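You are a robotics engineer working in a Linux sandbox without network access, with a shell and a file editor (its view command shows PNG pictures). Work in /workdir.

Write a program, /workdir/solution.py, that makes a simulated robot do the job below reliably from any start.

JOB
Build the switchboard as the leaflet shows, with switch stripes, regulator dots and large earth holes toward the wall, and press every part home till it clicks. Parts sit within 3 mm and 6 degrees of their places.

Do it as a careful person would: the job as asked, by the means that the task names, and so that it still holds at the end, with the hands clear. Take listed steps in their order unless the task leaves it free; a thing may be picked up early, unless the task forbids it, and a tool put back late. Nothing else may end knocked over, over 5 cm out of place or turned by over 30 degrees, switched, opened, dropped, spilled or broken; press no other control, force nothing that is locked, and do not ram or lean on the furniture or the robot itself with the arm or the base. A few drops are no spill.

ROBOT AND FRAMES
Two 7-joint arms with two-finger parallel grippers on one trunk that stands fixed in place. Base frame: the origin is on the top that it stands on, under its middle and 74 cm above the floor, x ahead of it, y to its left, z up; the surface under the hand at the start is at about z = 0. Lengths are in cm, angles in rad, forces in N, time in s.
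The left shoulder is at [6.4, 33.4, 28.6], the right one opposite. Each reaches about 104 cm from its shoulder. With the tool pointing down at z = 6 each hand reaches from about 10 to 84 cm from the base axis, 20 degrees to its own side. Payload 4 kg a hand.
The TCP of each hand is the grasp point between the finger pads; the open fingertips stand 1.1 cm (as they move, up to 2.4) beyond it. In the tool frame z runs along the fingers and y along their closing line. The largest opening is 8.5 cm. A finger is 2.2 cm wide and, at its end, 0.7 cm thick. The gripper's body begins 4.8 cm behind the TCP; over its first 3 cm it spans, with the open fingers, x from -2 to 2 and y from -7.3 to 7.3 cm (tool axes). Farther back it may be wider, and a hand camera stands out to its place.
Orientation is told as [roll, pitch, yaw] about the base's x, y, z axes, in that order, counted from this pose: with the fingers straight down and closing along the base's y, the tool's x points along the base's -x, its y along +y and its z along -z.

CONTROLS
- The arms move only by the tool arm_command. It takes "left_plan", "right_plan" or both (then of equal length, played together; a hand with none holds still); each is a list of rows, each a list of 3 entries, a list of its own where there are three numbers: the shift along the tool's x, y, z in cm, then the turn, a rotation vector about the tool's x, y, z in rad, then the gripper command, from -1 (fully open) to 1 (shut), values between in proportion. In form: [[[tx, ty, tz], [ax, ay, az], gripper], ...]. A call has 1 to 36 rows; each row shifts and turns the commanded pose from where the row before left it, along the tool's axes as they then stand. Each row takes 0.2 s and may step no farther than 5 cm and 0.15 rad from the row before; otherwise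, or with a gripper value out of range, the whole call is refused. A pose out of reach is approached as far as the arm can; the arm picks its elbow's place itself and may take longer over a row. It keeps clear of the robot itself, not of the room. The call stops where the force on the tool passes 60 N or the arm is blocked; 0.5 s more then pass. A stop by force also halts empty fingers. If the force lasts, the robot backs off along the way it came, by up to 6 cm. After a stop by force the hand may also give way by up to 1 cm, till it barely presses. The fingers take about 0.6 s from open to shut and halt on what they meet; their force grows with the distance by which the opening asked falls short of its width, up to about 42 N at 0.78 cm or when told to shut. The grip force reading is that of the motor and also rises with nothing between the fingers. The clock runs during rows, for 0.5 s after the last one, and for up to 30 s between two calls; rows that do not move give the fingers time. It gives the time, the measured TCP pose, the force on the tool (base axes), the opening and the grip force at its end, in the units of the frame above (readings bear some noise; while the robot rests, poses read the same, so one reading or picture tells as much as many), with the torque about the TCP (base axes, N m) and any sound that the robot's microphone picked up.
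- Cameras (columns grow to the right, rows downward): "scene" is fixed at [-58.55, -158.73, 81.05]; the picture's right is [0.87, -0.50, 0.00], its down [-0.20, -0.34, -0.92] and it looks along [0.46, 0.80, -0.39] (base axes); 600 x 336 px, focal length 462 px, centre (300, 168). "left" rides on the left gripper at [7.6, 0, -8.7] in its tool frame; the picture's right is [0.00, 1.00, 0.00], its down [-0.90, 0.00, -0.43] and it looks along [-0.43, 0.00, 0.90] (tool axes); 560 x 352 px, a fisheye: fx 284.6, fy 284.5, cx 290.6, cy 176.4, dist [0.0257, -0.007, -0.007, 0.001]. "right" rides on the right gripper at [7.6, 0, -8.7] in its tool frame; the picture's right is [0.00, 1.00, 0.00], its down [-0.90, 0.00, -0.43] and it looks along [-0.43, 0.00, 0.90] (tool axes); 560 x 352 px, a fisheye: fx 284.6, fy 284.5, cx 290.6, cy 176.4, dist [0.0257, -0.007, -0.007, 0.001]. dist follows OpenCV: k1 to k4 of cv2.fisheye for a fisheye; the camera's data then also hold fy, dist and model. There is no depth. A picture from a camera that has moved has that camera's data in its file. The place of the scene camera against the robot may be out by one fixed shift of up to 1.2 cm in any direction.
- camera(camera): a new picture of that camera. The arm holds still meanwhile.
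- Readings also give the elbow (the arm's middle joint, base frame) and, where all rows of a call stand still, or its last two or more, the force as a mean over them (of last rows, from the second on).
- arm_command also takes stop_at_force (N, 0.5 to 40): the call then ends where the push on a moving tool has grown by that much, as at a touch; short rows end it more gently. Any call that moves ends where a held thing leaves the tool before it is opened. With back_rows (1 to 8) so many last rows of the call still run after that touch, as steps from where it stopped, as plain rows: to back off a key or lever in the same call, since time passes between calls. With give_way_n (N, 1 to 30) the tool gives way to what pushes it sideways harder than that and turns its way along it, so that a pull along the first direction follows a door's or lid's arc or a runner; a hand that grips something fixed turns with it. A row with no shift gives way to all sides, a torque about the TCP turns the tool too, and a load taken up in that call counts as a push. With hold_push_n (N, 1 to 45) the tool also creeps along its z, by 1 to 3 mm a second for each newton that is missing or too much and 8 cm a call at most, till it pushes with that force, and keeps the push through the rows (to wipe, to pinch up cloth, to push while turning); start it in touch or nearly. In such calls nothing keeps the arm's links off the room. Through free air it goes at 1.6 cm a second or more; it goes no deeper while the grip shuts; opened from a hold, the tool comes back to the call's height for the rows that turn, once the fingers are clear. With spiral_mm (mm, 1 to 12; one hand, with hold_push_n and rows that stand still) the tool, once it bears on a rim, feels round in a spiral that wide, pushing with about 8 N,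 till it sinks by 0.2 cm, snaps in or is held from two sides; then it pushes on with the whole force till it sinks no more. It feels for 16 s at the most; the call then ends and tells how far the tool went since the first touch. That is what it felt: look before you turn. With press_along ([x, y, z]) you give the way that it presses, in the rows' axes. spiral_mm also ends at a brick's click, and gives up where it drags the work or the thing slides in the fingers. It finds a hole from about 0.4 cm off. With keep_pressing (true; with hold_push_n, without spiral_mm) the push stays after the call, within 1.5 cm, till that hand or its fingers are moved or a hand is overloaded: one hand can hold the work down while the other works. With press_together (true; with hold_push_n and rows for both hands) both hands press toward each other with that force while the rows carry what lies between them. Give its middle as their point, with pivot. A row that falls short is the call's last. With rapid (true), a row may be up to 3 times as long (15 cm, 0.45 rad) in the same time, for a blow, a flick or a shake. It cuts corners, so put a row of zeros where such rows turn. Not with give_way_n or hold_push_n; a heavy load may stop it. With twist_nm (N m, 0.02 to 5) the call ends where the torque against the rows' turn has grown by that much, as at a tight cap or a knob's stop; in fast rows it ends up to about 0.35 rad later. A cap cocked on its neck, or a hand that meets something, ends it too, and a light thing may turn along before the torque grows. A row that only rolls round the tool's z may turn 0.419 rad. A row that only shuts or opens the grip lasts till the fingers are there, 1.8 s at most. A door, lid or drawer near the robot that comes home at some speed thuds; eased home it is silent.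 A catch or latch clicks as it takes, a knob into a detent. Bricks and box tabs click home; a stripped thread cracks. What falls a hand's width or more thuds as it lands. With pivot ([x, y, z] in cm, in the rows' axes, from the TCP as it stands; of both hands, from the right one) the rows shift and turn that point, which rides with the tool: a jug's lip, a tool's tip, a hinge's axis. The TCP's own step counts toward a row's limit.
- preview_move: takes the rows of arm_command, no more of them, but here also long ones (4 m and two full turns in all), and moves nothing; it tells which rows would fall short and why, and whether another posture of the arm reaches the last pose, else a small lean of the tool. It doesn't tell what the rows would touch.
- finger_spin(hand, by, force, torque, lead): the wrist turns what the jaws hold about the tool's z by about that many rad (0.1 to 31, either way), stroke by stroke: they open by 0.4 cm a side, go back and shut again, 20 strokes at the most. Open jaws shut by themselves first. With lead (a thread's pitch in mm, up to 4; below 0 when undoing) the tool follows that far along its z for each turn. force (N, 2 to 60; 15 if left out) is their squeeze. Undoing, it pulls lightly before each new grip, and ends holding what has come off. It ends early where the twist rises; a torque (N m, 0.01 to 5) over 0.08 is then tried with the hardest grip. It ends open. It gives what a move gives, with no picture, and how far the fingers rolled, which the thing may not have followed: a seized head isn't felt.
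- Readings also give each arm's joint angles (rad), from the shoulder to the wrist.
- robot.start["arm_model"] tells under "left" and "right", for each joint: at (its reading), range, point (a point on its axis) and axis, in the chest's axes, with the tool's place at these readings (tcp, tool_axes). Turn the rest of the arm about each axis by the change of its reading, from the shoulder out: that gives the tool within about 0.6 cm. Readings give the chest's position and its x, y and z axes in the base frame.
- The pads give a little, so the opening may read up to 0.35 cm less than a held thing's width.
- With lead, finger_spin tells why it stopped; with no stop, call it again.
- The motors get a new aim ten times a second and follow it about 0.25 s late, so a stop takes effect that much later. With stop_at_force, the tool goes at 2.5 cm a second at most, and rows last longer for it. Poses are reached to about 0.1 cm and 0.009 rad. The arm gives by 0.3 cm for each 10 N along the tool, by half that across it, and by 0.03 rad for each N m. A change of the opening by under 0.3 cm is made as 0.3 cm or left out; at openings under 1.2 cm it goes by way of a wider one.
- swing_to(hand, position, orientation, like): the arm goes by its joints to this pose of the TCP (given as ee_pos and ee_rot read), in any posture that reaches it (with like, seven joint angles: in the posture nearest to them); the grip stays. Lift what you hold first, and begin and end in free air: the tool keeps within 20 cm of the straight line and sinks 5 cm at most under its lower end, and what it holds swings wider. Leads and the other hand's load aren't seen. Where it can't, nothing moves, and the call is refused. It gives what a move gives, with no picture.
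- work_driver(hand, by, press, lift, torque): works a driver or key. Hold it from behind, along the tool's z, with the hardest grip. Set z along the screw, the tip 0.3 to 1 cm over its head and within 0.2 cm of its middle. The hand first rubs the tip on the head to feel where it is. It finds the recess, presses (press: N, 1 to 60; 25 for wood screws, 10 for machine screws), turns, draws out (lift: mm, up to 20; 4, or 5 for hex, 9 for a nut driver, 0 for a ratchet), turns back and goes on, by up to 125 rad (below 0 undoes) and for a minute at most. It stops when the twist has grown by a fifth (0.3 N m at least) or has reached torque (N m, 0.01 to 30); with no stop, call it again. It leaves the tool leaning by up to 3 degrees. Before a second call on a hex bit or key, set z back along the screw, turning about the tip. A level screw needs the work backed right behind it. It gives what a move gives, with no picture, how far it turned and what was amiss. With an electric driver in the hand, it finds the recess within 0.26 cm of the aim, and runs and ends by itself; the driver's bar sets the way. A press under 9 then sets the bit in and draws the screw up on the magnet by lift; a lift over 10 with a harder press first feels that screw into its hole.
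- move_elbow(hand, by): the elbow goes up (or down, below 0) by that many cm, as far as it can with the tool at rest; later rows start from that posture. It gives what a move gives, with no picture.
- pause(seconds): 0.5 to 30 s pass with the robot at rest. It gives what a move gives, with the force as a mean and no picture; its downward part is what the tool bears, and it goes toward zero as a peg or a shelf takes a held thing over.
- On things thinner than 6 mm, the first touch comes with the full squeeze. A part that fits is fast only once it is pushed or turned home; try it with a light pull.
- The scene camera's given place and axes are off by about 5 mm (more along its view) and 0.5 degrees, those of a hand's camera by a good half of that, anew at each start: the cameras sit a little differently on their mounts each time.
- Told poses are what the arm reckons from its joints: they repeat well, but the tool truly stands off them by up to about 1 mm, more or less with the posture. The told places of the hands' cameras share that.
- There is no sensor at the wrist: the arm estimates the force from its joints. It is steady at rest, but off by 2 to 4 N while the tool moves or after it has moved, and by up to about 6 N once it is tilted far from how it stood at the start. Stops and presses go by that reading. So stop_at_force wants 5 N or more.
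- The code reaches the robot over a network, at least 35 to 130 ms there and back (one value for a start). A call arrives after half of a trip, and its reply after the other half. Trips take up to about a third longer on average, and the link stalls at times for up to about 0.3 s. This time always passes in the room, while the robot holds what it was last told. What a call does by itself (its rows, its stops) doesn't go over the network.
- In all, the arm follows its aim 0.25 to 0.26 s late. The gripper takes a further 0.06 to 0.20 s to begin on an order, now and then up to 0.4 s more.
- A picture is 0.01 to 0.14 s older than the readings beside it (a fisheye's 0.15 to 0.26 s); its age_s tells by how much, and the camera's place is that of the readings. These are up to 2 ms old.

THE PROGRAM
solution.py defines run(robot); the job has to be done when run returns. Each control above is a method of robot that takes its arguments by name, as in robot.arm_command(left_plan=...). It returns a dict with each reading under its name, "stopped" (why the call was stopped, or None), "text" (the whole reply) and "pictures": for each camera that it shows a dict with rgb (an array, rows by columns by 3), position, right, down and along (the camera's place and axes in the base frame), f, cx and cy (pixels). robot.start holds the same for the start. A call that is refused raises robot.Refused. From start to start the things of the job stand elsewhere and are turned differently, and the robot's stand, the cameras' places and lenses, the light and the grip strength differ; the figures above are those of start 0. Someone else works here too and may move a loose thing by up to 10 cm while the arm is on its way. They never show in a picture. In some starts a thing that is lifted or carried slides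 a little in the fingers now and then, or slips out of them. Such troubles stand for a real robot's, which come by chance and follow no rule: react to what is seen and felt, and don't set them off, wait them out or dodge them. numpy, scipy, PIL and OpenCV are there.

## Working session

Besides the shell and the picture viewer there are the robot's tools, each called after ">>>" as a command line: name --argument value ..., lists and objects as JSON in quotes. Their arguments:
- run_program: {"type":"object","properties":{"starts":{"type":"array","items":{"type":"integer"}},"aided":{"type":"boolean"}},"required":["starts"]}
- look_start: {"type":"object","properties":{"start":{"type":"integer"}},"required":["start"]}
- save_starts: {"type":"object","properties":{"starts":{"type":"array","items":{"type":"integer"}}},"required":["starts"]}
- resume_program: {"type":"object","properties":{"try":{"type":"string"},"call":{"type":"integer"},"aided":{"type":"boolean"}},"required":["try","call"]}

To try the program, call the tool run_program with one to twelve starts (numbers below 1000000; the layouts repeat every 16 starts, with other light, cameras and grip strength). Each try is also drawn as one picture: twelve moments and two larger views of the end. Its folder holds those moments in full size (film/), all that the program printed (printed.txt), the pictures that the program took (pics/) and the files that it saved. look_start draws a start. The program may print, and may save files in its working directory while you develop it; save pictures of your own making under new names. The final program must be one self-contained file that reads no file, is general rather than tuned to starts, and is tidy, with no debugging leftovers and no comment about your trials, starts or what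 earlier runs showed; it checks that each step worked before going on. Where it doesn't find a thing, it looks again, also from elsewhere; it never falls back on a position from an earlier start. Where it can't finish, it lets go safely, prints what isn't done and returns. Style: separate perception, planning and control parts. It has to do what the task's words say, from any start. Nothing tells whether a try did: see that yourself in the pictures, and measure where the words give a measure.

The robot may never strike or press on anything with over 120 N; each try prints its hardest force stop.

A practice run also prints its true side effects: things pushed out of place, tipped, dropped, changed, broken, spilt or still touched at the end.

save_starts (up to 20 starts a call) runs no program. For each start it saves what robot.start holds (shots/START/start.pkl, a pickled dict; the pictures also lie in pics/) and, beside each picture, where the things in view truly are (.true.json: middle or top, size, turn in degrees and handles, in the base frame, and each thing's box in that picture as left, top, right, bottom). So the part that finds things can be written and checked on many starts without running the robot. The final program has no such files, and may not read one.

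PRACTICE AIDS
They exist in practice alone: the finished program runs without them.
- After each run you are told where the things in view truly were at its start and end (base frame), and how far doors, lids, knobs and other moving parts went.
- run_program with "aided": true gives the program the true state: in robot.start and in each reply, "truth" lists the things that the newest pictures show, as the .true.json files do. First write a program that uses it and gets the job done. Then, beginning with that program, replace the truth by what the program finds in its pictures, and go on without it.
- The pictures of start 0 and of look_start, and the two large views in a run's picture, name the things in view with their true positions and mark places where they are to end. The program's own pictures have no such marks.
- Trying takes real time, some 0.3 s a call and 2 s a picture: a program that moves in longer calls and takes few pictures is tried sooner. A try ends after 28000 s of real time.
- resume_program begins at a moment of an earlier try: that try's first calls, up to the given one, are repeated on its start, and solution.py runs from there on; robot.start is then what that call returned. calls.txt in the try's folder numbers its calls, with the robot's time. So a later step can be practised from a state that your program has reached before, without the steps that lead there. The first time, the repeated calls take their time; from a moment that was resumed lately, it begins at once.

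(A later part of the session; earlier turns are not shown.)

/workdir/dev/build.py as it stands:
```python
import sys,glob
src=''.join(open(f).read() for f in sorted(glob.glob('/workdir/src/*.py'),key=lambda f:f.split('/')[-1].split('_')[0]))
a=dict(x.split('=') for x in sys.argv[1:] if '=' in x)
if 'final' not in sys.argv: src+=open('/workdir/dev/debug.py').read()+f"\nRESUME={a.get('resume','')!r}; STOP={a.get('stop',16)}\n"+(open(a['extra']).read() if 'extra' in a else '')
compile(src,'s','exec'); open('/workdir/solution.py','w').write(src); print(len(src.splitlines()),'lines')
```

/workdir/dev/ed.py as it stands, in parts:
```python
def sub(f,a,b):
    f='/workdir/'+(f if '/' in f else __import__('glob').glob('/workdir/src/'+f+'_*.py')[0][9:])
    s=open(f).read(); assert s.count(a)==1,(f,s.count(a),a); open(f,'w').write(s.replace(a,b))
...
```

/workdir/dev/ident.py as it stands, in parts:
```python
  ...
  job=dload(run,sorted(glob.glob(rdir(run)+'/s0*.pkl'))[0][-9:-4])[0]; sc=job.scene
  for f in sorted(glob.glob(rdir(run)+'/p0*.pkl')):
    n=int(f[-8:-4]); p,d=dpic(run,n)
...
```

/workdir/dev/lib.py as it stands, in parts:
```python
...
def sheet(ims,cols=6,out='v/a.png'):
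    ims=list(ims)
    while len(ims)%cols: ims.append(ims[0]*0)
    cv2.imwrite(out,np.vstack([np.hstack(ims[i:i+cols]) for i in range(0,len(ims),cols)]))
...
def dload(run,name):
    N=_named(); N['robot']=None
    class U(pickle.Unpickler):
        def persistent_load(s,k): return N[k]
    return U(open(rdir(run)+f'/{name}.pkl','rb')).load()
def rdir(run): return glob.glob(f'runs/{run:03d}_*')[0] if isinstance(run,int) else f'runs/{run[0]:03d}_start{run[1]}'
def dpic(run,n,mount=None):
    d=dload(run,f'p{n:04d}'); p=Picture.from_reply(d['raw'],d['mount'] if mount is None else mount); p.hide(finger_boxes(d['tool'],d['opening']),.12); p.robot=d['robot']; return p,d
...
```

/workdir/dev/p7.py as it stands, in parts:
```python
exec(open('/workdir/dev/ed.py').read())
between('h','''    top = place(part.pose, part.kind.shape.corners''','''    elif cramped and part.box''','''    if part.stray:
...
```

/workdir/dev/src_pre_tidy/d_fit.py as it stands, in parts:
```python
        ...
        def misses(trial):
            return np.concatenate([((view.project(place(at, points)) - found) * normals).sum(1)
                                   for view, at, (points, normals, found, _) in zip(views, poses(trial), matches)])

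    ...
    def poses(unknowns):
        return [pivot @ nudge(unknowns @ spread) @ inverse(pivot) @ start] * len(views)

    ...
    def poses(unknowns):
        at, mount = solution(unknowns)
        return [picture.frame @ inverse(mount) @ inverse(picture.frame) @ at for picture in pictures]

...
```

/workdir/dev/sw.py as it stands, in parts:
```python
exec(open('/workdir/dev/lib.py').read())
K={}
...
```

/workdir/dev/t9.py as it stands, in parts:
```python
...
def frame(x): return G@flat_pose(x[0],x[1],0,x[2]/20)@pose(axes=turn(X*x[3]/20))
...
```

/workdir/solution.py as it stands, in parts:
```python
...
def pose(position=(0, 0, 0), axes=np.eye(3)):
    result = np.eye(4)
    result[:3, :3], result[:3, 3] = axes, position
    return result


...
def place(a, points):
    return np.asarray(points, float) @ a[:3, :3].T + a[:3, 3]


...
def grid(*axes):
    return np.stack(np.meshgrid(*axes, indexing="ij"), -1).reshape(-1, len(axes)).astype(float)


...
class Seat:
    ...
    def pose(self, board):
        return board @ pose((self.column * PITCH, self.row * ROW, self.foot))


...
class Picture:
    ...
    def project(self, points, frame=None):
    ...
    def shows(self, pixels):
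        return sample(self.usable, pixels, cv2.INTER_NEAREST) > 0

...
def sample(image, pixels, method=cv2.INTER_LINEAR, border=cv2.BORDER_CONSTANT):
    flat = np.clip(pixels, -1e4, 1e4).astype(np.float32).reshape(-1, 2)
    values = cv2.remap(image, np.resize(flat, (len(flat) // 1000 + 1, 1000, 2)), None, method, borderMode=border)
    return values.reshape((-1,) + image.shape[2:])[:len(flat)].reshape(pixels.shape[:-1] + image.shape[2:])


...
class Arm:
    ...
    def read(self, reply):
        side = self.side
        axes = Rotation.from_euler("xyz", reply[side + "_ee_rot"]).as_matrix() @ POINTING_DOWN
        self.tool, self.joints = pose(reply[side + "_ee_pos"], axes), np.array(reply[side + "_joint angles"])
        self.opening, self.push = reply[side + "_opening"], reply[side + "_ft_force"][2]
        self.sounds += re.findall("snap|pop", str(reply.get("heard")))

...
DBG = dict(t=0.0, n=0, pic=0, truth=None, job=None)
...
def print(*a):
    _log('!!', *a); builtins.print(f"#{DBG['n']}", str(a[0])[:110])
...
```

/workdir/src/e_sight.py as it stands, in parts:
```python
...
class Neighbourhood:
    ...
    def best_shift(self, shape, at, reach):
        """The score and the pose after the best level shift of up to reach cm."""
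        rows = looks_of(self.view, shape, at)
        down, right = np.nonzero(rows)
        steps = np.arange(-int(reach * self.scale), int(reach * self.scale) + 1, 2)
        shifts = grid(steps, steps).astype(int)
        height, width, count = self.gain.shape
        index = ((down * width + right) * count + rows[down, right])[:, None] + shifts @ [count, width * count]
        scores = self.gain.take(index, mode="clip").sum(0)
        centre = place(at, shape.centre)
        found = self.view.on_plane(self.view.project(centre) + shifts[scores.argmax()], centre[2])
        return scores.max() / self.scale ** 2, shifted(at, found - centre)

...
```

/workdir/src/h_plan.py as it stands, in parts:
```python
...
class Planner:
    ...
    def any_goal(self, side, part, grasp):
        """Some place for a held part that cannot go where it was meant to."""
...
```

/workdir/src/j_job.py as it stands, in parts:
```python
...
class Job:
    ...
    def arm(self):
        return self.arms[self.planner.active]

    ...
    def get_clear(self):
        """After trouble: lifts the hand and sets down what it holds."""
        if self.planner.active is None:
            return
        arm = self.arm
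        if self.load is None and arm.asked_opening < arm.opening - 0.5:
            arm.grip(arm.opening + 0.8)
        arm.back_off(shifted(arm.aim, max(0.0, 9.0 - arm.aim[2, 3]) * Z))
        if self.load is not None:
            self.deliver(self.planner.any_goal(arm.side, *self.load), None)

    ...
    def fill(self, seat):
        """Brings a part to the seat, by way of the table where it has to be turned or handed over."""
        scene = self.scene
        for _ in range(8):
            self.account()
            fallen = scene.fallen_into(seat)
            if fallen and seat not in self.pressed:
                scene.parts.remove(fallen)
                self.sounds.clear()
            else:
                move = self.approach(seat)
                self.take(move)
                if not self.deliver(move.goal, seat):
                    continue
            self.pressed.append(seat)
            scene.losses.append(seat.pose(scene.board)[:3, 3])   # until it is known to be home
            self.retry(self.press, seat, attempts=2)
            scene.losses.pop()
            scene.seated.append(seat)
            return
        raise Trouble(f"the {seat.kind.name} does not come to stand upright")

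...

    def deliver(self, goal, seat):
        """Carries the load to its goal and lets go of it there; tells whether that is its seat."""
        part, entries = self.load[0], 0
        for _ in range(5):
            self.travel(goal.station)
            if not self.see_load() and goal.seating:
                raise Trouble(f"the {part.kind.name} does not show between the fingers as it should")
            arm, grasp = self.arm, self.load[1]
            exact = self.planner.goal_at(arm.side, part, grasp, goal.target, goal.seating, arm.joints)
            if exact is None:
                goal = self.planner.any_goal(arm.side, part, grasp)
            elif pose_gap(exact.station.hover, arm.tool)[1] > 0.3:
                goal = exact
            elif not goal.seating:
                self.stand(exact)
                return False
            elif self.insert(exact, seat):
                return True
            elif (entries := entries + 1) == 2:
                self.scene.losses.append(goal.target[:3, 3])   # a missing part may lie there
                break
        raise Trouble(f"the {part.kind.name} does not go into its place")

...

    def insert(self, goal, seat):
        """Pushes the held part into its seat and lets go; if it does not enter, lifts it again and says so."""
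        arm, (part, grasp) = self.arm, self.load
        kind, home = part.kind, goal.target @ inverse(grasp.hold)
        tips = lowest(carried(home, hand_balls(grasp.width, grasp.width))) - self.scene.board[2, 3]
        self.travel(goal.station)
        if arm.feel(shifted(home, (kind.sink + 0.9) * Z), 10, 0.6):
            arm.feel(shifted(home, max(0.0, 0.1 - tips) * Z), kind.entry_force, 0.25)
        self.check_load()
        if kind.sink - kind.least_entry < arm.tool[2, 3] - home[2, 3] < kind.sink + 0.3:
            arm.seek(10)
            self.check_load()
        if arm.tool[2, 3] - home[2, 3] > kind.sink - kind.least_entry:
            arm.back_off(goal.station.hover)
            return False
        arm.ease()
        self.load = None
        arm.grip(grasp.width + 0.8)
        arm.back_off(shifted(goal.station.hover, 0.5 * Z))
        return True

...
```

```bash
cd /workdir; sed -n 1,290p src/f_scene.py
```

```text
# ======================================================================================
# Perception: the scene
# ======================================================================================

def best_placement(evidence, plane, yaws, weights):
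    """Slides a pattern over evidence on a level grid; gives its best pose and score.

    weights(u, v) gives the pattern, for each layer of evidence, at these distances from its middle.
    """
    step = plane[1, 0, 0] - plane[0, 0, 0]
    steps = np.arange(-int(17 / step), int(17 / step) + 1) * step
    x, y = np.meshgrid(steps, steps, indexing="ij")
    results = []
    for yaw in yaws:
        patterns = weights(np.abs(x * np.cos(yaw) + y * np.sin(yaw)), np.abs(y * np.cos(yaw) - x * np.sin(yaw)))
        scores = sum(cv2.filter2D(np.float32(layer), -1, np.float32(pattern), borderType=cv2.BORDER_CONSTANT)
                     for layer, pattern in zip(evidence, patterns))
        results.append((scores.max(), flat_pose(*plane.reshape(-1, 3)[scores.argmax()], yaw)))
    return max(results, key=lambda result: result[0])[::-1]


def level_grid(centre, reach, step):
    steps = np.arange(-reach, reach + step / 2, step)
    return (grid(steps, steps, [0]) + centre).reshape(len(steps), len(steps), 3)


def share(region):
    return region / region.sum()


def against_table(picture):
    """Colour features, the table's typical ones, and how little each pixel looks like the table."""
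    features = colour_features(cv2.GaussianBlur(picture.rgb, (0, 0), 0.6))
    green = greenness(features)
    return features, np.median(features[green > np.percentile(green, 80)], 0), ramp(green, 0.13, 0.05)


def find_board(pictures, near=None):
    """The board, up to half a turn, as a grey plate with two darker rows; with the strength of the evidence."""
    if near is None:
        plane, yaws = level_grid([45, 0, BOARD_TOP], 75, 0.5), np.radians(np.arange(0, 180, 4))
    else:
        plane, yaws = level_grid(near[:3, 3], 18, 0.2), yaw_of(near) + np.radians(np.arange(-7, 8))
    blur = 2.5 / (plane[1, 0, 0] - plane[0, 0, 0])
    plate, shade = np.zeros((2,) + plane.shape[:2])
    for picture in pictures:
        features, table, foreign = against_table(picture)
        off = features - table
        pixels = picture.project(plane)
        seen = picture.shows(pixels)
        grey = seen * sample(foreign * ramp(off[..., 0], 0.55, 0.3) * ramp(off[..., 1] - off[..., 2], 0.4, 0.2), pixels)
        brightness = sample(features[..., 0], pixels)
        mean = cv2.GaussianBlur(brightness * grey, (0, 0), blur) / (cv2.GaussianBlur(grey, (0, 0), blur) + 1e-3)
        plate += (2 * grey - 1) * seen
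        shade += np.clip(brightness - mean, -0.4, 0.4) * grey

    def weights(u, v):
        top, rows = (u < 10.9) & (v < 7.7), (u < 9.1) & (np.abs(v - ROW) < 2.05)
        around = (u < 14) & (v < 11) & ((u > 11.4) | (v > 8.2))
        return share(top) - 0.5 * share(around), 3 * (share(top & ~rows) - share(rows))

    return best_placement([plate, shade], plane, yaws, weights)


def facing_wall(board, pictures):
    """Turns the board's frame so that y points to the side where the leaflet hides the table."""
    def bare(side):
        points = place(board, grid(np.arange(-14, 15, 2), side * np.arange(23, 36, 2), [-BOARD_TOP]))
        return np.max([sample(picture.usable * (1 - against_table(picture)[2]), picture.project(points))
                       for picture in pictures], 0).mean()

    return board if bare(-1) > bare(1) else board @ flat_pose(0, 0, 0, np.pi)


def leaflet_evidence(picture, ground, stands):
    """For each stand (u, v, yaw) of the leaflet, how well its white rim shows there against the table."""
    features, table, foreign = against_table(picture)
    white = foreign * ramp(features[..., 0] - table[0], 0.1, 0.4) * ramp(features[..., 2], -0.35, -0.2)
    white = ((white - 0.5) * picture.usable).astype(np.float32)
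    across, up, scores = np.linspace(-20, 20, 9), np.linspace(1, 24, 6), np.zeros(len(stands))
    for inset in (0.35, -0.35, 1.0, -1.0, -2.5):
        half = LEAFLET_WIDTH / 2 - inset
        rim = np.concatenate([grid(across, [inset], [0]), grid([-half, half], up, [0])]) @ turn(X * LEAFLET_LEAN).T
        rim[:, 2] = np.maximum(rim[:, 2], 0)
        flat = (rim[:, 0] + 1j * rim[:, 1]) * np.exp(1j * stands[:, 2:]) + stands[:, :1] + 1j * stands[:, 1:2]
        points = place(ground, np.stack(np.broadcast_arrays(flat.real, flat.imag, rim[:, 2]), -1))
        scores += sample(white, picture.project(points)).sum(1) * (1.5 if inset > 0 else -1)
    return scores


def find_cover(picture, height):
    """The cover as a bright frame with two windows, refined by its edges; None if it is not in the picture."""
    plane = level_grid([*picture.eye[:2], height + 0.7], 45, 0.5)
    features, table, foreign = against_table(picture)
    pixels = picture.project(plane)
    bright = sample(foreign * ramp(features[..., 0] - table[0], 0.15, 0.45), pixels)

    def weights(u, v):
        outline, windows = (u < 11.4) & (v < 8.2), (u < 9.3) & (np.abs(v - ROW) < 2.35)
        return [share(outline & ~windows) - 0.6 * share(windows) - 0.4 * share((u < 13.4) & (v < 10.2) & ~outline)]

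    yaws = np.radians(np.arange(0, 180, 5))
    rough, score = best_placement([(bright - 0.5) * picture.shows(pixels)], plane, yaws, weights)
    return track_cover(picture, shifted(rough, -0.7 * Z)) if score > 0.45 else None


def track_cover(picture, rough):
    """The cover near a rough pose, lying level on the battens or on the table; None if it does not show so."""
    shape, height = COVER.shape, BATTEN * (rough[2, 3] > BATTEN / 2)
    at, freedom = flat_pose(*rough[:2, 3], height, yaw_of(rough)), [0.7, 0.7, 0.02, 0.002, 0.002, 0.06]
    at = refine([picture.close_up(at[:3, 3], 16, 7)], shape, at, np.eye(3), freedom, (6, 4, 3, 2))
    view = picture.close_up(at[:3, 3], 16)
    at = refine([view], shape, at, np.eye(3), freedom)
    if agreement(view, shape, at) < 0.6 or picture.shows(picture.project(place(at, shape.corners))).mean() < 0.3:
        return None
    return Sighting({COVER: at}, {COVER: 0.0}, float(np.linalg.norm(picture.eye - at[:3, 3])))


@dataclass(eq=False)
class Part:
    """A loose part as it is believed to be."""
    kind: Kind
    pose: np.ndarray
    doubts: dict = field(default_factory=dict)
    poses: dict = field(default_factory=dict)
    distance: float = np.inf
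    age: int = 99         # pictures taken since it was last measured from close by
    misses: int = 0       # close views in a row that did not bear it out
    stray: bool = False   # it lies on or against something, in any pose
    failed: list = field(default_factory=list)   # tool poses at which taking it went wrong
    identity: object = field(default_factory=object)

    @staticmethod
    def seen_as(sighting):
        if sighting is None:
            return None
        part = Part(None, None)
        part.update(sighting)
        return part

    @property
    def centre(self):
        return place(self.pose, self.kind.shape.centre)

    @property
    def box(self):
        return self.kind.shape.box(self.pose)

    @property
    def upright(self):
        return self.pose[2, 2] > 0.97

    def update(self, sighting):
        weight = min(1.0, (20 / sighting.distance) ** 2)
        self.doubts = {kind: 0.4 * self.doubts.get(kind, 0) + weight * doubt for kind, doubt in sighting.doubts.items()}
        self.poses, self.distance, self.misses = sighting.poses, sighting.distance, 0
        self.age = 0 if sighting.distance < 35 else 99
        self.become(min(self.doubts, key=self.doubts.get))

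    def become(self, kind):
        self.kind, self.pose = kind, self.poses.get(kind, self.pose)

    def doubt(self, kind):
        """How unlikely it is of this kind. The looks count less while its face is not up."""
        return (self.doubts.get(kind, 1e4) - min(self.doubts.values())) * (1 if self.upright else 0.25)


class Scene:
    """All that the pictures have told about the table and what is on it."""
    STEP = 0.5

    def __init__(self, board):
        self.board = board
        self.boards = {side: board for side in SIDES}   # the board as each arm has measured it
        self.parts, self.seated, self.clutter = [], [], []
        self.losses = []    # places where a part has gone missing and has not been sought yet
        self.puzzles = []   # places of things that could not be made out
        self.cover_rest = None
        self.ground = shifted(board, -board[2, 3] * Z)
        self.u, self.v = np.arange(-75, 75, self.STEP), np.arange(-50, 55, self.STEP)
        self.cells = place(self.ground, grid(self.u, self.v, [0])).reshape(len(self.u), len(self.v), 3)
        self.bare, self.bare_from_afar = np.zeros((2,) + self.cells.shape[:2], bool)
        self.covered = np.zeros(self.bare.shape, int)
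        self.unsearched = np.zeros(self.bare.shape)
        self.search_again(board[:3, 3], 40)
        self.stands = grid(np.arange(-18, 18.1, 0.5), np.arange(15, 28.1, 0.5), np.radians(np.arange(-12, 13, 2)))
        self.stand_scores = np.zeros(len(self.stands))
        self.leaflet = self.wall = None

    @property
    def cover(self):
        return next((part for part in self.parts if part.kind is COVER), None)

    def on_board(self, part):
        return self.fixtures()[0].distance(part.centre * [1, 1, 0] + Z) < 1

    def fallen_into(self, seat):
        """A stray part that lies in the mouth of this seat, the right way round, or None."""
        kind, home = seat.kind, seat.pose(self.board)
        for part in [part for part in self.parts if part.stray and part.kind is kind]:
            angle = min(pose_gap(part.pose @ alike, home)[1] for alike in kind.alike())
            offset = part.centre - place(home, kind.shape.centre)
            if np.hypot(*offset[:2]) < 0.35 and offset[2] < kind.sink - kind.least_entry and angle < 0.3:
                return part
        return None

    def spare(self, kind):
        """How many more parts of this kind seem to lie about than are still needed."""
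        needed = sum(seat.kind is kind and seat not in self.seated for seat in SEATS)
        return sum(part.kind is kind for part in self.parts) - needed

    def missing(self):
        return [kind for kind in SMALL_KINDS + [COVER] if self.spare(kind) < 0]

    def sort_out(self):
        """Names the parts so that they fit both their looks and the list of what is still needed."""
        wanted = [seat.kind for seat in SEATS if seat not in self.seated]
        costs = [[part.doubt(kind) for kind in wanted] + [5.0] * len(self.parts) for part in self.parts]
        for row, column in zip(*linear_sum_assignment(costs or [[]])):
            part = self.parts[row]
            part.become(wanted[column] if column < len(wanted) else min(part.doubts, key=part.doubts.get))

    # ---- what stands in the way

    def fixtures(self):
        top = -self.board[2, 3]
        return [Box.between(self.board, (-11.4, -8.2, top), (11.4, 8.2, 0)),
                Box.between(self.board, (-14.2, -10.4, top), (14.2, 10.4, top + 1.3)),
                Box.between(self.board, (4.3, 8, top), (6.8, 11, top + 4.2))]

    def seated_boxes(self):
        return [seat.kind.shape.box(seat.pose(self.board)) for seat in self.seated]

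    def obstacles(self, without=None, exact=False):
        """Boxes around all known things but one part. Exact ones leave the cover's windows and its rest open."""
        things = [(part.kind.shape, part.pose) for part in self.parts
                  if without is None or part.identity is not without.identity]
        if self.cover_rest is not None and (without is None or without.kind is not COVER):
            things.append((COVER_REST, self.cover_rest))
        boxes = [self.leaflet, self.wall, *self.fixtures(), *self.seated_boxes(), *self.clutter]
        for shape, at in things:
            boxes += shape.pieces(at) if exact and shape in (FRAME, COVER_REST) else [shape.box(at)]
        return boxes

    def solid(self, points):
        """Whether each point lies well inside the board or a fitted module."""
        housing, base, _ = self.fixtures()
        inside = housing.distance(points) < -0.4
        for seat in [seat for seat in SEATS if seat.foot < 0]:
            block = replace(seat.kind.block, frame=seat.pose(self.board) @ seat.kind.block.frame)
            if seat in self.seated:
                inside |= block.distance(points) < -0.3
            else:
                inside &= block.distance(points + 0.8 * Z) > 0
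        return inside | (base.distance(points) < -0.4)

    def note_leaflet(self, picture):
        distance = np.linalg.norm(picture.eye - place(self.ground, (0, 25, 10)))
        self.stand_scores += leaflet_evidence(picture, self.ground, self.stands) * min(1, 45 / distance) ** 2
        u, v, yaw = self.stands[self.stand_scores.argmax()]
        sheet = self.ground @ flat_pose(u, v, 0, yaw) @ pose(axes=turn(X * LEAFLET_LEAN))
        half = LEAFLET_WIDTH / 2 + 0.7
        self.leaflet = Box.between(sheet, (-half, 0, -14), (half, LEAFLET_HEIGHT + 1.5, 0.7))

    def place_wall(self):
        """Puts the wall right behind the farthest bare table that has been seen."""
        wide = ndimage.binary_opening(self.bare | self.bare_from_afar, np.ones((9, 9)))
        wall = max(self.v[wide.any(0)].max(initial=0) - 2, 36)
        self.wall = Box.between(self.ground, (-300, wall, -50), (300, wall + 100, 250))

    def place_clutter(self):
        """Boxes around whatever else was seen to stand on the table."""
        unknown = (self.covered > 0) & ~self.bare & (np.abs(self.u) < 70)[:, None] & (np.abs(self.v) < 38)
        labels, count = ndimage.label(ndimage.binary_opening(unknown, np.ones((4, 4))))
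        self.clutter = []
        for index, region in enumerate(ndimage.find_objects(labels), 1):
            points = self.cells[region][labels[region] == index][:, :2].astype(np.float32)
            (x, y), (width, length), angle = cv2.minAreaRect(points)
            box = Box(flat_pose(x, y, 2.5, np.radians(angle)), np.array([width / 2 + 0.7, length / 2 + 0.7, 2.5]))
            if 9 < max(width, length) < 30 and all(box.distance(part.centre) > 2 for part in self.parts):
                self.clutter.append(box)

    def room(self, without):
        """Points of the table, and the distance from each to anything that is not known to be bare table."""
        bare = ndimage.binary_closing(self.bare, np.ones((3, 3)))
        points = self.cells[::4, ::4].reshape(-1, 3)
        room = ndimage.distance_transform_edt(np.pad(bare, 1))[1:-1:4, 1:-1:4].ravel() * self.STEP
        inland = np.all([self.over_table(points + shift) for shift in grid([-5, 5], [-5, 5], [0])], 0)
```

```bash
cd /workdir; sed -n 291,540p src/f_scene.py
```

```text
        return points, inland * np.min([room, *[box.distance(points + Z) for box in self.obstacles(without)]], 0)

    def distrust(self, point):
        """The table around this point no longer counts as bare."""
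        self.bare &= np.linalg.norm((self.cells - point)[..., :2], axis=-1) > 4

    def over_table(self, points):
        u, v, _ = place(inverse(self.ground), points).T
        return (np.abs(u) < 68) & (np.abs(v) < 37) & (self.leaflet.distance(points * [1, 1, 0] + Z) > 0)

    # ---- looking

    def search_again(self, centre, spread):
        distance = np.linalg.norm((self.cells - centre)[..., :2], axis=-1)
        on_table = (np.abs(self.u) < 60)[:, None] & (np.abs(self.v) < 36)
        self.unsearched = np.maximum(self.unsearched, on_table / (1 + (distance / spread) ** 2))

    def note_loss(self, point):
        self.search_again(point, 10)
        self.losses.append(np.array([*point[:2], 2.0]))

    def haunts(self, loss):
        """Where a part that was lost here may lie: close by, or on the board or the cover if they are near."""
        tops = [self.board[:3, 3]] + ([] if self.cover_rest is None else [self.cover_rest[:3, 3]])
        tops = sorted((top for top in tops if apart(top, loss) < 40), key=lambda top: apart(top, loss))
        return tops if tops and apart(tops[0], loss) < 9 else [loss] + tops

    def chief_puzzles(self):
        """The few places where something unknown was seen most often."""
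        places = []
        for point in sorted(self.puzzles, key=lambda point: -sum(apart(point, other) < 3 for other in self.puzzles)):
            places += [point] * all(apart(point, other) > 10 for other in places)
        return places[:4]

    def unsearched_cells(self):
        """Some cells where a part might still lie, and the square cm that each stands for."""
        cells, weights = self.cells[::5, ::5].reshape(-1, 3), self.unsearched[::5, ::5].ravel()
        free = np.min([box.distance(cells + 0.5 * Z) for box in [self.leaflet, *self.fixtures()]], 0) > 1.5
        return cells[free & (weights > 0)], weights[free & (weights > 0)] * (5 * self.STEP) ** 2

    @staticmethod
    def searchable(picture, cells):
        """Whether a part on each cell would show whole and large enough in the picture."""
        offset = picture.eye - cells
        near = (np.linalg.norm(offset, axis=-1) < 53) & (unit(offset)[..., 2] > 0.6)
        pixels = picture.project(cells)
        return near & np.all([picture.shows(pixels + shift) for shift in grid([-13, 13], [-13, 13])], 0)

    def note_from_afar(self, picture):
        green = (against_table(picture)[2] < 0.5).astype(np.uint8)
        self.bare_from_afar |= sample(green, picture.project(self.cells), cv2.INTER_NEAREST) > 0
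        self.place_wall()
        self.note_leaflet(picture)

    def note(self, picture):
        """Brings the table's map and the loose parts up to date with a hand camera's picture."""
        table = table_colours(picture)
        foreign = cv2.GaussianBlur(gains(picture, table).max(-1), (0, 0), 1) > 2
        for part in self.parts:
            part.age += 1
        self.note_cover(picture)
        for part in sorted(self.parts, key=lambda part: np.linalg.norm(part.centre - picture.eye)):
            if part.stray:
                self.recheck_stray(part, picture)
            elif part.kind is not COVER:
                self.recheck(part, picture, table, foreign)
        unexplained = self.discover(picture, table, foreign)
        self.sort_out()
        self.note_table(picture, foreign)
        for point in unexplained:
            if sum(apart(point, other) < 2 for other in self.puzzles) < 3:
                near = np.linalg.norm((self.cells - point)[..., :2], axis=-1) < 3
                self.unsearched[near] = 1
        self.puzzles += unexplained

    def note_table(self, picture, foreign):
        def on_cells(image):
            return sample(image.astype(np.uint8), pixels, cv2.INTER_NEAREST) > 0

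        pixels, clear = picture.project(self.cells), self.masked(picture, [self.leaflet, *self.fixtures()])
        green = greenness(colour_features(cv2.GaussianBlur(picture.rgb, (0, 0), 1))) > 0.09
        self.bare |= on_cells(green & ~foreign & (clear.usable > 0)) & (unit(picture.eye - self.cells)[..., 2] > 0.35)
        searched = self.searchable(clear, self.cells)
        self.covered += searched & on_cells(foreign & (self.without(picture).usable > 0))
        self.unsearched *= np.where(searched, 0, np.where(self.searchable(picture, self.cells), 0.5, 1))
        self.place_wall()
        self.place_clutter()

    @staticmethod
    def masked(picture, boxes, keep=None):
        """The picture with the robot and these boxes masked, but where the box to keep stands before them."""
        def paint(boxes, balls, margin):
            for box in boxes:
                picture.paint_box(mask, box, 0, margin * (2 if box.half.max() > 5 else 1))
            for ball in balls:
                picture.paint_ball(mask, ball, 0)

        mask, boxes = np.ones_like(picture.usable), boxes + MAST_BOXES
        paint(boxes, picture.robot, 0.2)
        if keep is not None:
            picture.paint_box(mask, keep, 1, 0.2)
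            corners, eye = keep.corners(-0.25), picture.eye
            balls = [ball for ball in picture.robot if line_distance(ball[:3], corners, eye).min() < ball[3] - 0.5]
            paint([box for box in boxes if box.hides(corners, eye).any()], balls, 0.05)
        return replace(picture, usable=picture.usable & mask)

    def without(self, picture, keep=None):
        """The picture with all known things masked, but for the part to keep."""
        boxes = [box for box in self.obstacles(keep) if not any(box is other for other in [self.wall, *self.clutter])]
        return self.masked(picture, boxes, keep and keep.box)

    def screened(self, picture):
        """The picture with the board's housing and base as things that may hide a part."""
        return replace(picture, screens=[Box(box.frame, box.half - 0.2) for box in self.fixtures()[:2]])

    def bears(self, kind, at):
        """Whether the table or some known thing could hold a part in this pose."""
        corners = place(at, kind.shape.corners)
        boxes = [box for box in self.obstacles() if not any(box is other for other in self.clutter)] + MAST_BOXES
        propped = min(box.distance(corners).min() for box in boxes) < 2
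        return propped or (settled(kind, at) is not None and corners[:, 2].min() < 0.5)

    def note_strays(self, pictures, centre):
        """Adds the missing parts that these pictures of one place show, however they lie."""
        while True:
            things = ([(FRAME, self.cover.pose)] if self.cover else []) + [(STAND, self.board), (BOARD, self.board)]
            things += [(seat.kind.shape, seat.pose(self.board)) for seat in self.seated]
            others = [self.leaflet, self.fixtures()[2]] + [part.box for part in self.parts if part is not self.cover]
            views = [self.screened(self.masked(picture, others)) for picture in pictures]
            finds = [(*find, kind) for kind in self.missing()
                     if (find := locate_stray(views, things, self.solid, kind, centre)) and self.bears(kind, find[0])]
            if not finds:
                return
            at, _, kind = max(finds, key=lambda find: find[1])
            self.parts.append(Part(kind, at, {kind: 0.0}, stray=True))

    def recheck_stray(self, part, picture):
        shape = part.kind.shape
        if np.linalg.norm(part.centre - picture.eye) < 30 and picture.shows(picture.project(part.centre)[None])[0]:
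            view = self.screened(picture).close_up(part.centre, shape.radius + 1.5)
            if agreement(view, shape, part.pose) > 0.6 * shape.least_fit:
                part.age = part.misses = 0
            else:
                self.miss(part)

    def note_cover(self, picture):
        cover = self.cover
        if cover is None and self.spare(COVER) < 0:
            sighting = find_cover(picture, BATTEN) or (self.cover_rest is not None and find_cover(picture, 0))
            if sighting:
                self.parts.append(Part.seen_as(sighting))
                self.note_rest(sighting)
        elif cover is not None and not cover.stray:
            distance = np.linalg.norm(cover.centre - picture.eye)
            in_view = picture.shows(picture.project(place(cover.pose, FRAME.corners))).mean() > 0.45
            if in_view and distance < min(1.2 * cover.distance + 8, 60):
                sighting = track_cover(picture, cover.pose) or find_cover(picture, BATTEN) or find_cover(picture, 0)
                if sighting:
                    cover.update(sighting)
                    self.note_rest(sighting)
                elif distance < 30:
                    self.lose(cover)

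    def note_rest(self, sighting):
        """The rest is where the cover lies at first."""
        below = shifted(sighting.poses[COVER], -BATTEN * Z)
        if self.cover_rest is None or pose_gap(below, self.cover_rest)[0] < 1.2:
            self.cover_rest = below

    def lose(self, part):
        self.parts.remove(part)
        self.note_loss(part.centre)

    def miss(self, part):
        part.misses += 1
        if part.misses >= 4:
            self.lose(part)

    def recognise(self, picture, table, point, keep=None):
        """What lies on the table at this point, as a sighting, or None."""
        guesses = rough_poses(self.without(picture, keep), table, point)
        if not guesses:
            return None
        guess = Part(*guesses[0]) if keep is None else replace(keep, kind=guesses[0][0], pose=guesses[0][1])
        return identify(self.without(picture, guess), table, guesses)

    def completed(self, picture, table, point):
        """The larger part that this point and a known part beside it both belong to, if there is one."""
        for piece in self.parts:
            if piece.kind.family == "narrow" and apart(piece.centre, point) < 3.5:
                whole = Part.seen_as(self.recognise(picture, table, point, piece))
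                if whole and whole.kind.family == "wide" and apart(whole.centre, piece.centre) < 1.8:
                    return whole
        return None

    def recheck(self, part, picture, table, foreign):
        """Drops a part that is gone from its place, and measures it anew where this picture shows it well."""
        distance = np.linalg.norm(part.centre - picture.eye)
        steep = unit(picture.eye - part.centre)[2] > 0.5
        if distance > 55 or not steep or not picture.shows(picture.project(part.centre)[None])[0]:
            return
        alone = self.without(picture, part)
        if alone.shows(picture.project(part.box.corners() * 0.8 + part.centre * 0.2)).mean() < 0.7:
            return
        if foreign[(picture.labels(part.kind.shape, part.pose) > 0) & (alone.usable > 0)].mean() < 0.2:
            self.lose(part)
        elif distance < max(0.85 * part.distance, 24):
            sighting = identify(alone, table, [(part.kind, part.pose)])
            sighting = sighting or self.recognise(picture, table, part.centre, part)
            if sighting:
                part.update(sighting)
            else:
                part.distance = np.inf
                if distance < 30:
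                    self.miss(part)

    def discover(self, picture, table, foreign):
        """Adds the parts that were not known yet; gives the places of things that it cannot make out."""
        unexplained = []
        for _ in range(3):
            free = self.without(picture)
            blobs = cv2.morphologyEx(foreign.astype(np.uint8) & free.usable, cv2.MORPH_OPEN, np.ones((3, 3)))
            _, _, stats, centres = cv2.connectedComponentsWithStats(blobs)
            found = False
            for area, point in zip(stats[1:, cv2.CC_STAT_AREA], picture.on_plane(centres[1:], 1.2)):
                distance = np.linalg.norm(point - picture.eye)
                u, v, _ = place(inverse(self.ground), point)
                shown = distance <= 55 and picture.eye[2] >= 0.55 * distance and abs(u) <= 62 and abs(v) <= 39
                sized = 1.3 < area * (distance / picture.focal[0]) ** 2 < 70
                if not shown or not sized or any(apart(point, other) < 1.5 for other in unexplained):
                    continue
                part = self.completed(picture, table, point) or Part.seen_as(self.recognise(picture, table, point))
                if part:
                    self.parts = [other for other in self.parts if apart(other.centre, part.centre) > 1.8] + [part]
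                    found = True
                elif free.shows(picture.project(point + grid([-1.5, 1.5], [-1.5, 1.5], [0]))).all():
                    unexplained.append(point)
            if not found:
                break
        return unexplained
```

```bash
cd /workdir; python dev/build.py final; python - <<'E'
import ast,re,collections
src=open('solution.py').read(); t=ast.parse(src)
words=collections.Counter(re.findall(r'[A-Za-z_]\w*',src))
names=set()
for n in ast.walk(t):
    if isinstance(n,(ast.FunctionDef,ast.ClassDef)): names.add(n.name)
    elif isinstance(n,ast.Name) and isinstance(n.ctx,ast.Store): names.add(n.id)
    elif isinstance(n,ast.Attribute) and isinstance(n.ctx,ast.Store): names.add(n.attr)
    elif isinstance(n,ast.alias): names.add(n.asname or n.name)
print('once:',[n for n in names if words[n]<2])
for f in ast.walk(t):
    if isinstance(f,ast.FunctionDef):
        st={n.id for n in ast.walk(f) if isinstance(n,ast.Name) and isinstance(n.ctx,ast.Store)}|{a.arg for a in f.args.args}
        ld={n.id for n in ast.walk(f) if isinstance(n,ast.Name) and isinstance(n.ctx,ast.Load)}
        u=st-ld-{'_','self'}
        if u: print(f.name,u)
print(len(src.splitlines()),max(map(len,src.splitlines())))
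print([l for l in src.splitlines() if re.search(r'open\(|pickle|truth|DBG|imwrite|trial|start \d|import os',l)])
E
python - <<'E'
exec(open('/workdir/dev/lib.py').read())
ims=[]
runs=[(22,s) for s in range(52,64)]+[(21,s) for s in range(48,52)]
for r in runs:
    best=None
    fs=sorted(glob.glob(rdir(r)+'/p0*.pkl'))[:40]
    L=dload(r,os.path.basename(fs[-1])[:-4])['leaflet']
    sheetf=L.frame@pose((0,0,L.half[2]-0.7))
    g=place(sheetf,grid(np.linspace(16,-16,330),np.linspace(-22,22,450),[0])[:,[1,0,2]]).reshape(330,450,3)
    for f in fs:
        p,d=dpic(r,int(os.path.basename(f)[1:5]))
        px=p.project(g[::10,::10]); v=p.shows(px).mean()
        area=cv2.contourArea(cv2.convexHull(px.reshape(-1,2).astype(np.float32)))
        sc=v**6*area
        if best is None or sc>best[0]: best=(sc,p)
    im=sample(best[1].rgb,best[1].project(g),cv2.INTER_CUBIC)
    im=np.clip(im*230/np.percentile(im,95),0,255).astype(np.uint8)[...,::-1].copy()
    cv2.putText(im,str(r[1]%16),(3,15),0,.5,(0,0,255)); ims.append(im)
sheet(ims,4)
E
```

```text
2641 lines
once: ['__post_init__', 'run']
best_shift {'height'}
place_clutter {'count'}
insert {'seat'}
2641 120
['        def misses(trial):', '                                   for view, at, (points, normals, found, _) in zip(views, poses(trial), matches)])']
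```

View /workdir/v/a.png

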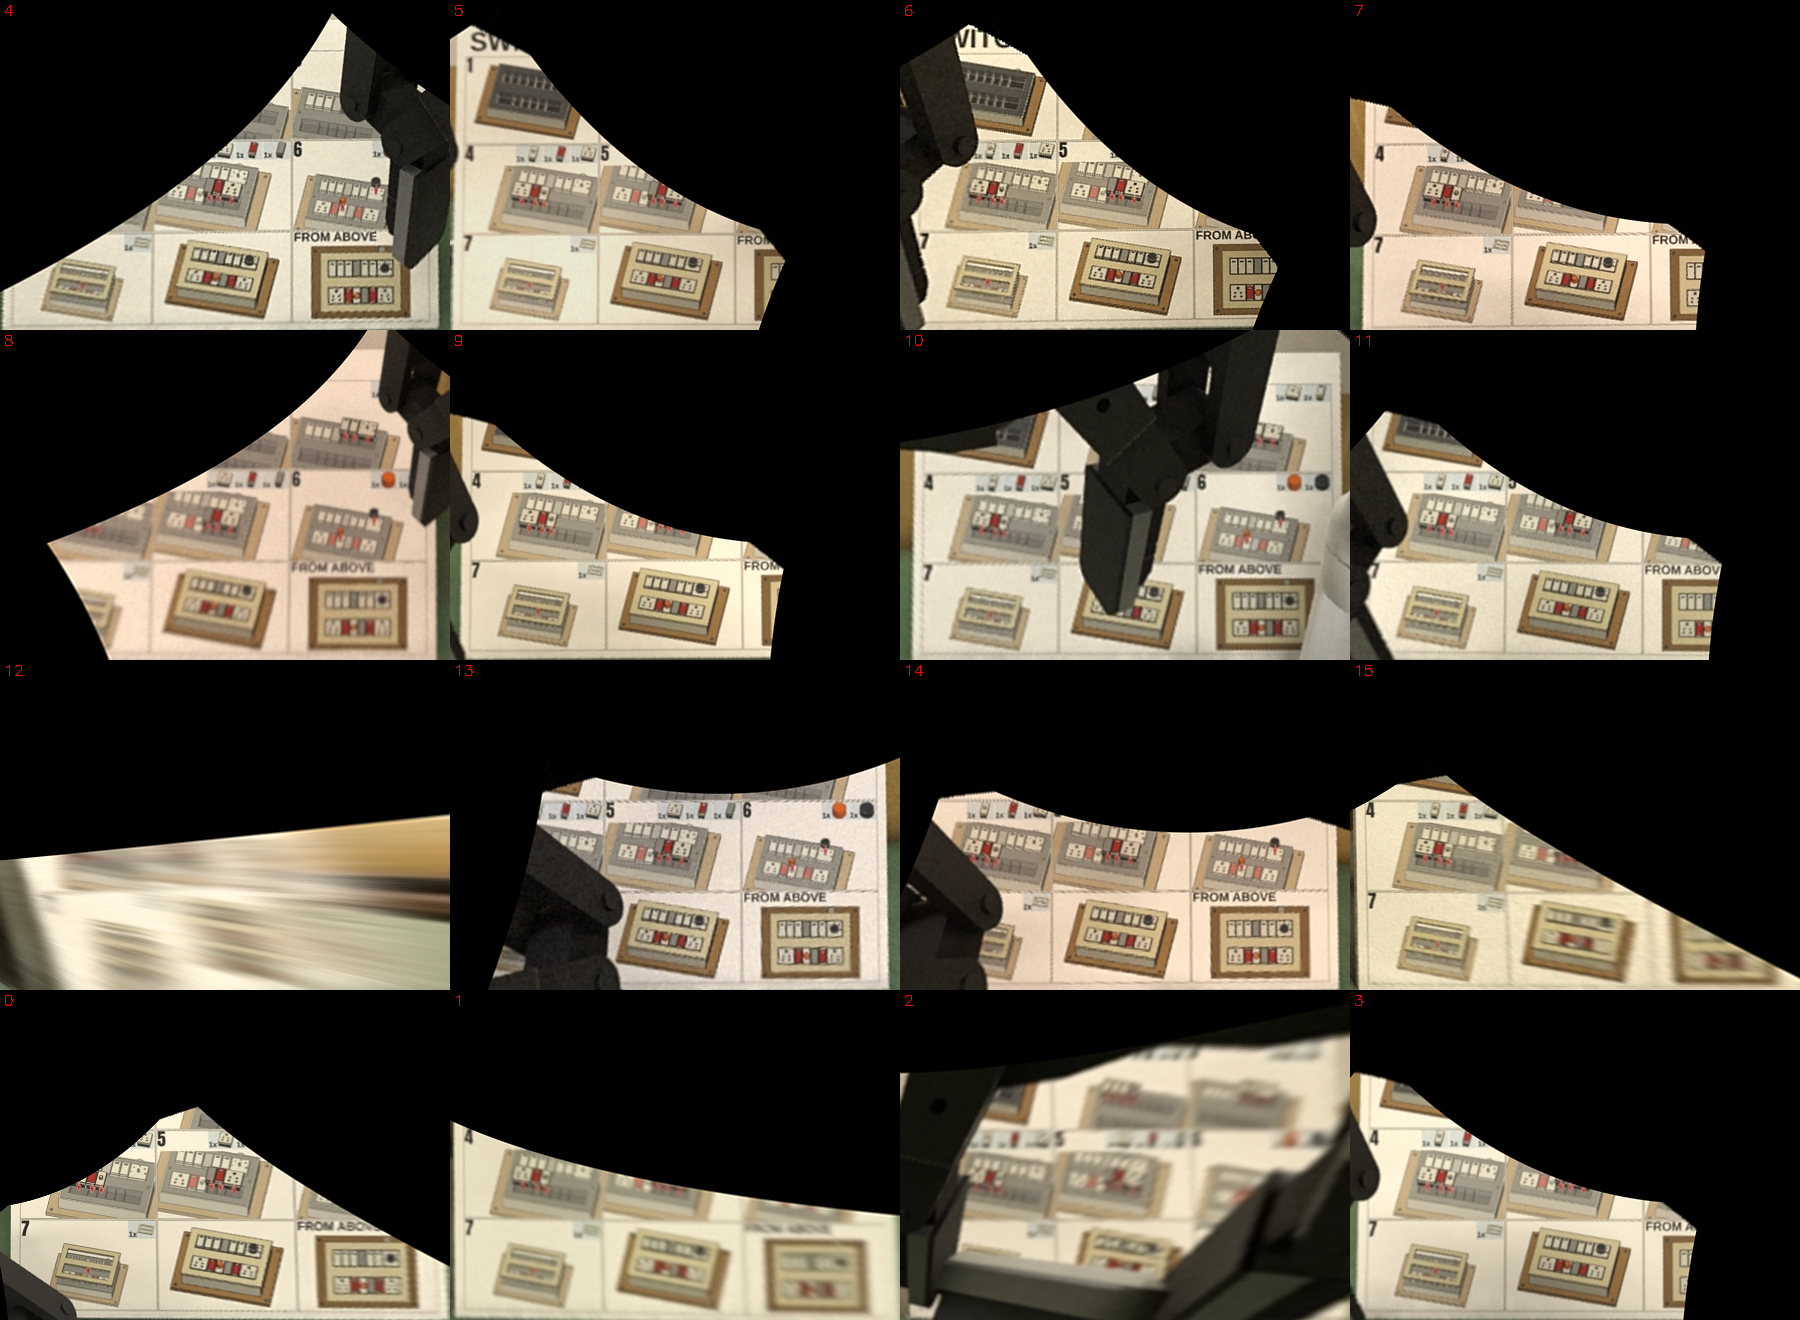

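```bash
cd /workdir; python - <<'E'
exec(open('/workdir/dev/ed.py').read())
sub('e','height, width, count = self.gain.shape','_, width, count = self.gain.shape')
sub('f','labels, count = ndimage.label(ndimage.binary_opening(unknown, np.ones((4, 4))))','labels = ndimage.label(ndimage.binary_opening(unknown, np.ones((4, 4))))[0]')
sub('j','def insert(self, goal, seat):','def insert(self, goal):')
sub('j','self.insert(exact, seat)','self.insert(exact)')
sub('j','def deliver(self, goal, seat):','def deliver(self, goal):')
sub('j','self.deliver(move.goal, seat)','self.deliver(move.goal)')
sub('j','self.deliver(self.planner.any_goal(arm.side, *self.load), None)','self.deliver(self.planner.any_goal(arm.side, *self.load))')
sub('d','def misses(trial):','def misses(guess):')
sub('d','poses(trial)','poses(guess)')
E
grep -n "seat" src/j_job.py | sed -n 1,60p | cut -c1-130 | grep -n -i "deliver\|insert" ; awk '/def deliver/,/def see_load/' src/j_job.py | grep -n "seat\b"; grep -n "deliver\|insert" dev/x_drop.py dev/debug.py
python - <<'E'
exec(open('/workdir/dev/lib.py').read())
r=(22,60); out=[]
fs=sorted(glob.glob(rdir(r)+'/p0*.pkl'))[:70]
L=dload(r,os.path.basename(fs[-1])[:-4])['leaflet']
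sheetf=L.frame@pose((0,0,L.half[2]-0.7))
g=place(sheetf,grid(np.linspace(16,-16,330),np.linspace(-22,22,450),[0])[:,[1,0,2]]).reshape(330,450,3)
for f in fs:
    p,d=dpic(r,int(os.path.basename(f)[1:5]))
    q=g[230:320:10,160:440:10]; px=p.project(q); v=p.shows(px).mean()
    out.append((v**3*cv2.contourArea(cv2.convexHull(px.reshape(-1,2).astype(np.float32))),f,p))
out.sort(key=lambda o:-o[0]); ims=[]
for _,f,p in out[:3]:
    im=sample(p.rgb,p.project(g),cv2.INTER_CUBIC); ims.append(np.clip(im*230/np.percentile(im,95),0,255).astype(np.uint8)[...,::-1].copy())
sheet(ims,3)
E
```

```text
2:        """Carries the load to its goal and lets go of it there; tells whether that is its seat."""
dev/x_drop.py:2:_insert = Job.insert; DBG['limit'] = 3300; _done = set()
dev/x_drop.py:6:    if i in _done or rng.random() > (0.25 if i < 13 else 0.5 if i < 15 else 1): return _insert(job, goal, seat)
dev/x_drop.py:15:        if not G: return _insert(job, goal, seat)
dev/x_drop.py:25:Job.insert = _drop
```

View /workdir/v/a.png

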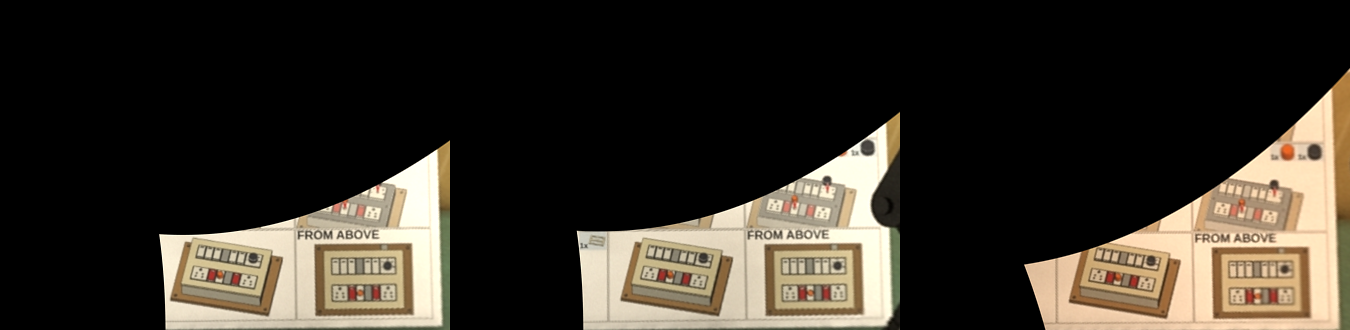

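```bash
cd /workdir; python dev/build.py final; python -c "
import ast;ast.parse(open('solution.py').read());import solution;print('ok')"; rm -rf __pycache__; cp solution.py dev/solution_025.py; md5sum solution.py; tail -14 solution.py
```

```text
2641 lines
ok
6736611ab5cd0ea5213fe1b77000c383  solution.py
                return
        raise Trouble(f"the {seat.kind.name} does not show in its place")


def run(robot):
    np.random.seed(0)
    job = Job(robot)
    for step in (job.build, job.finish):
        try:
            step()
        except Exception as trouble:   # whatever ends the work, the hands still have to let go and clear off
            print(f"Stopped, since {trouble}.")
    undone = [seat.kind.name for seat in SEATS if job.scene is None or seat not in job.scene.seated]
    print("Not fitted: " + ", ".join(undone) if undone else "The switchboard is built.")
```

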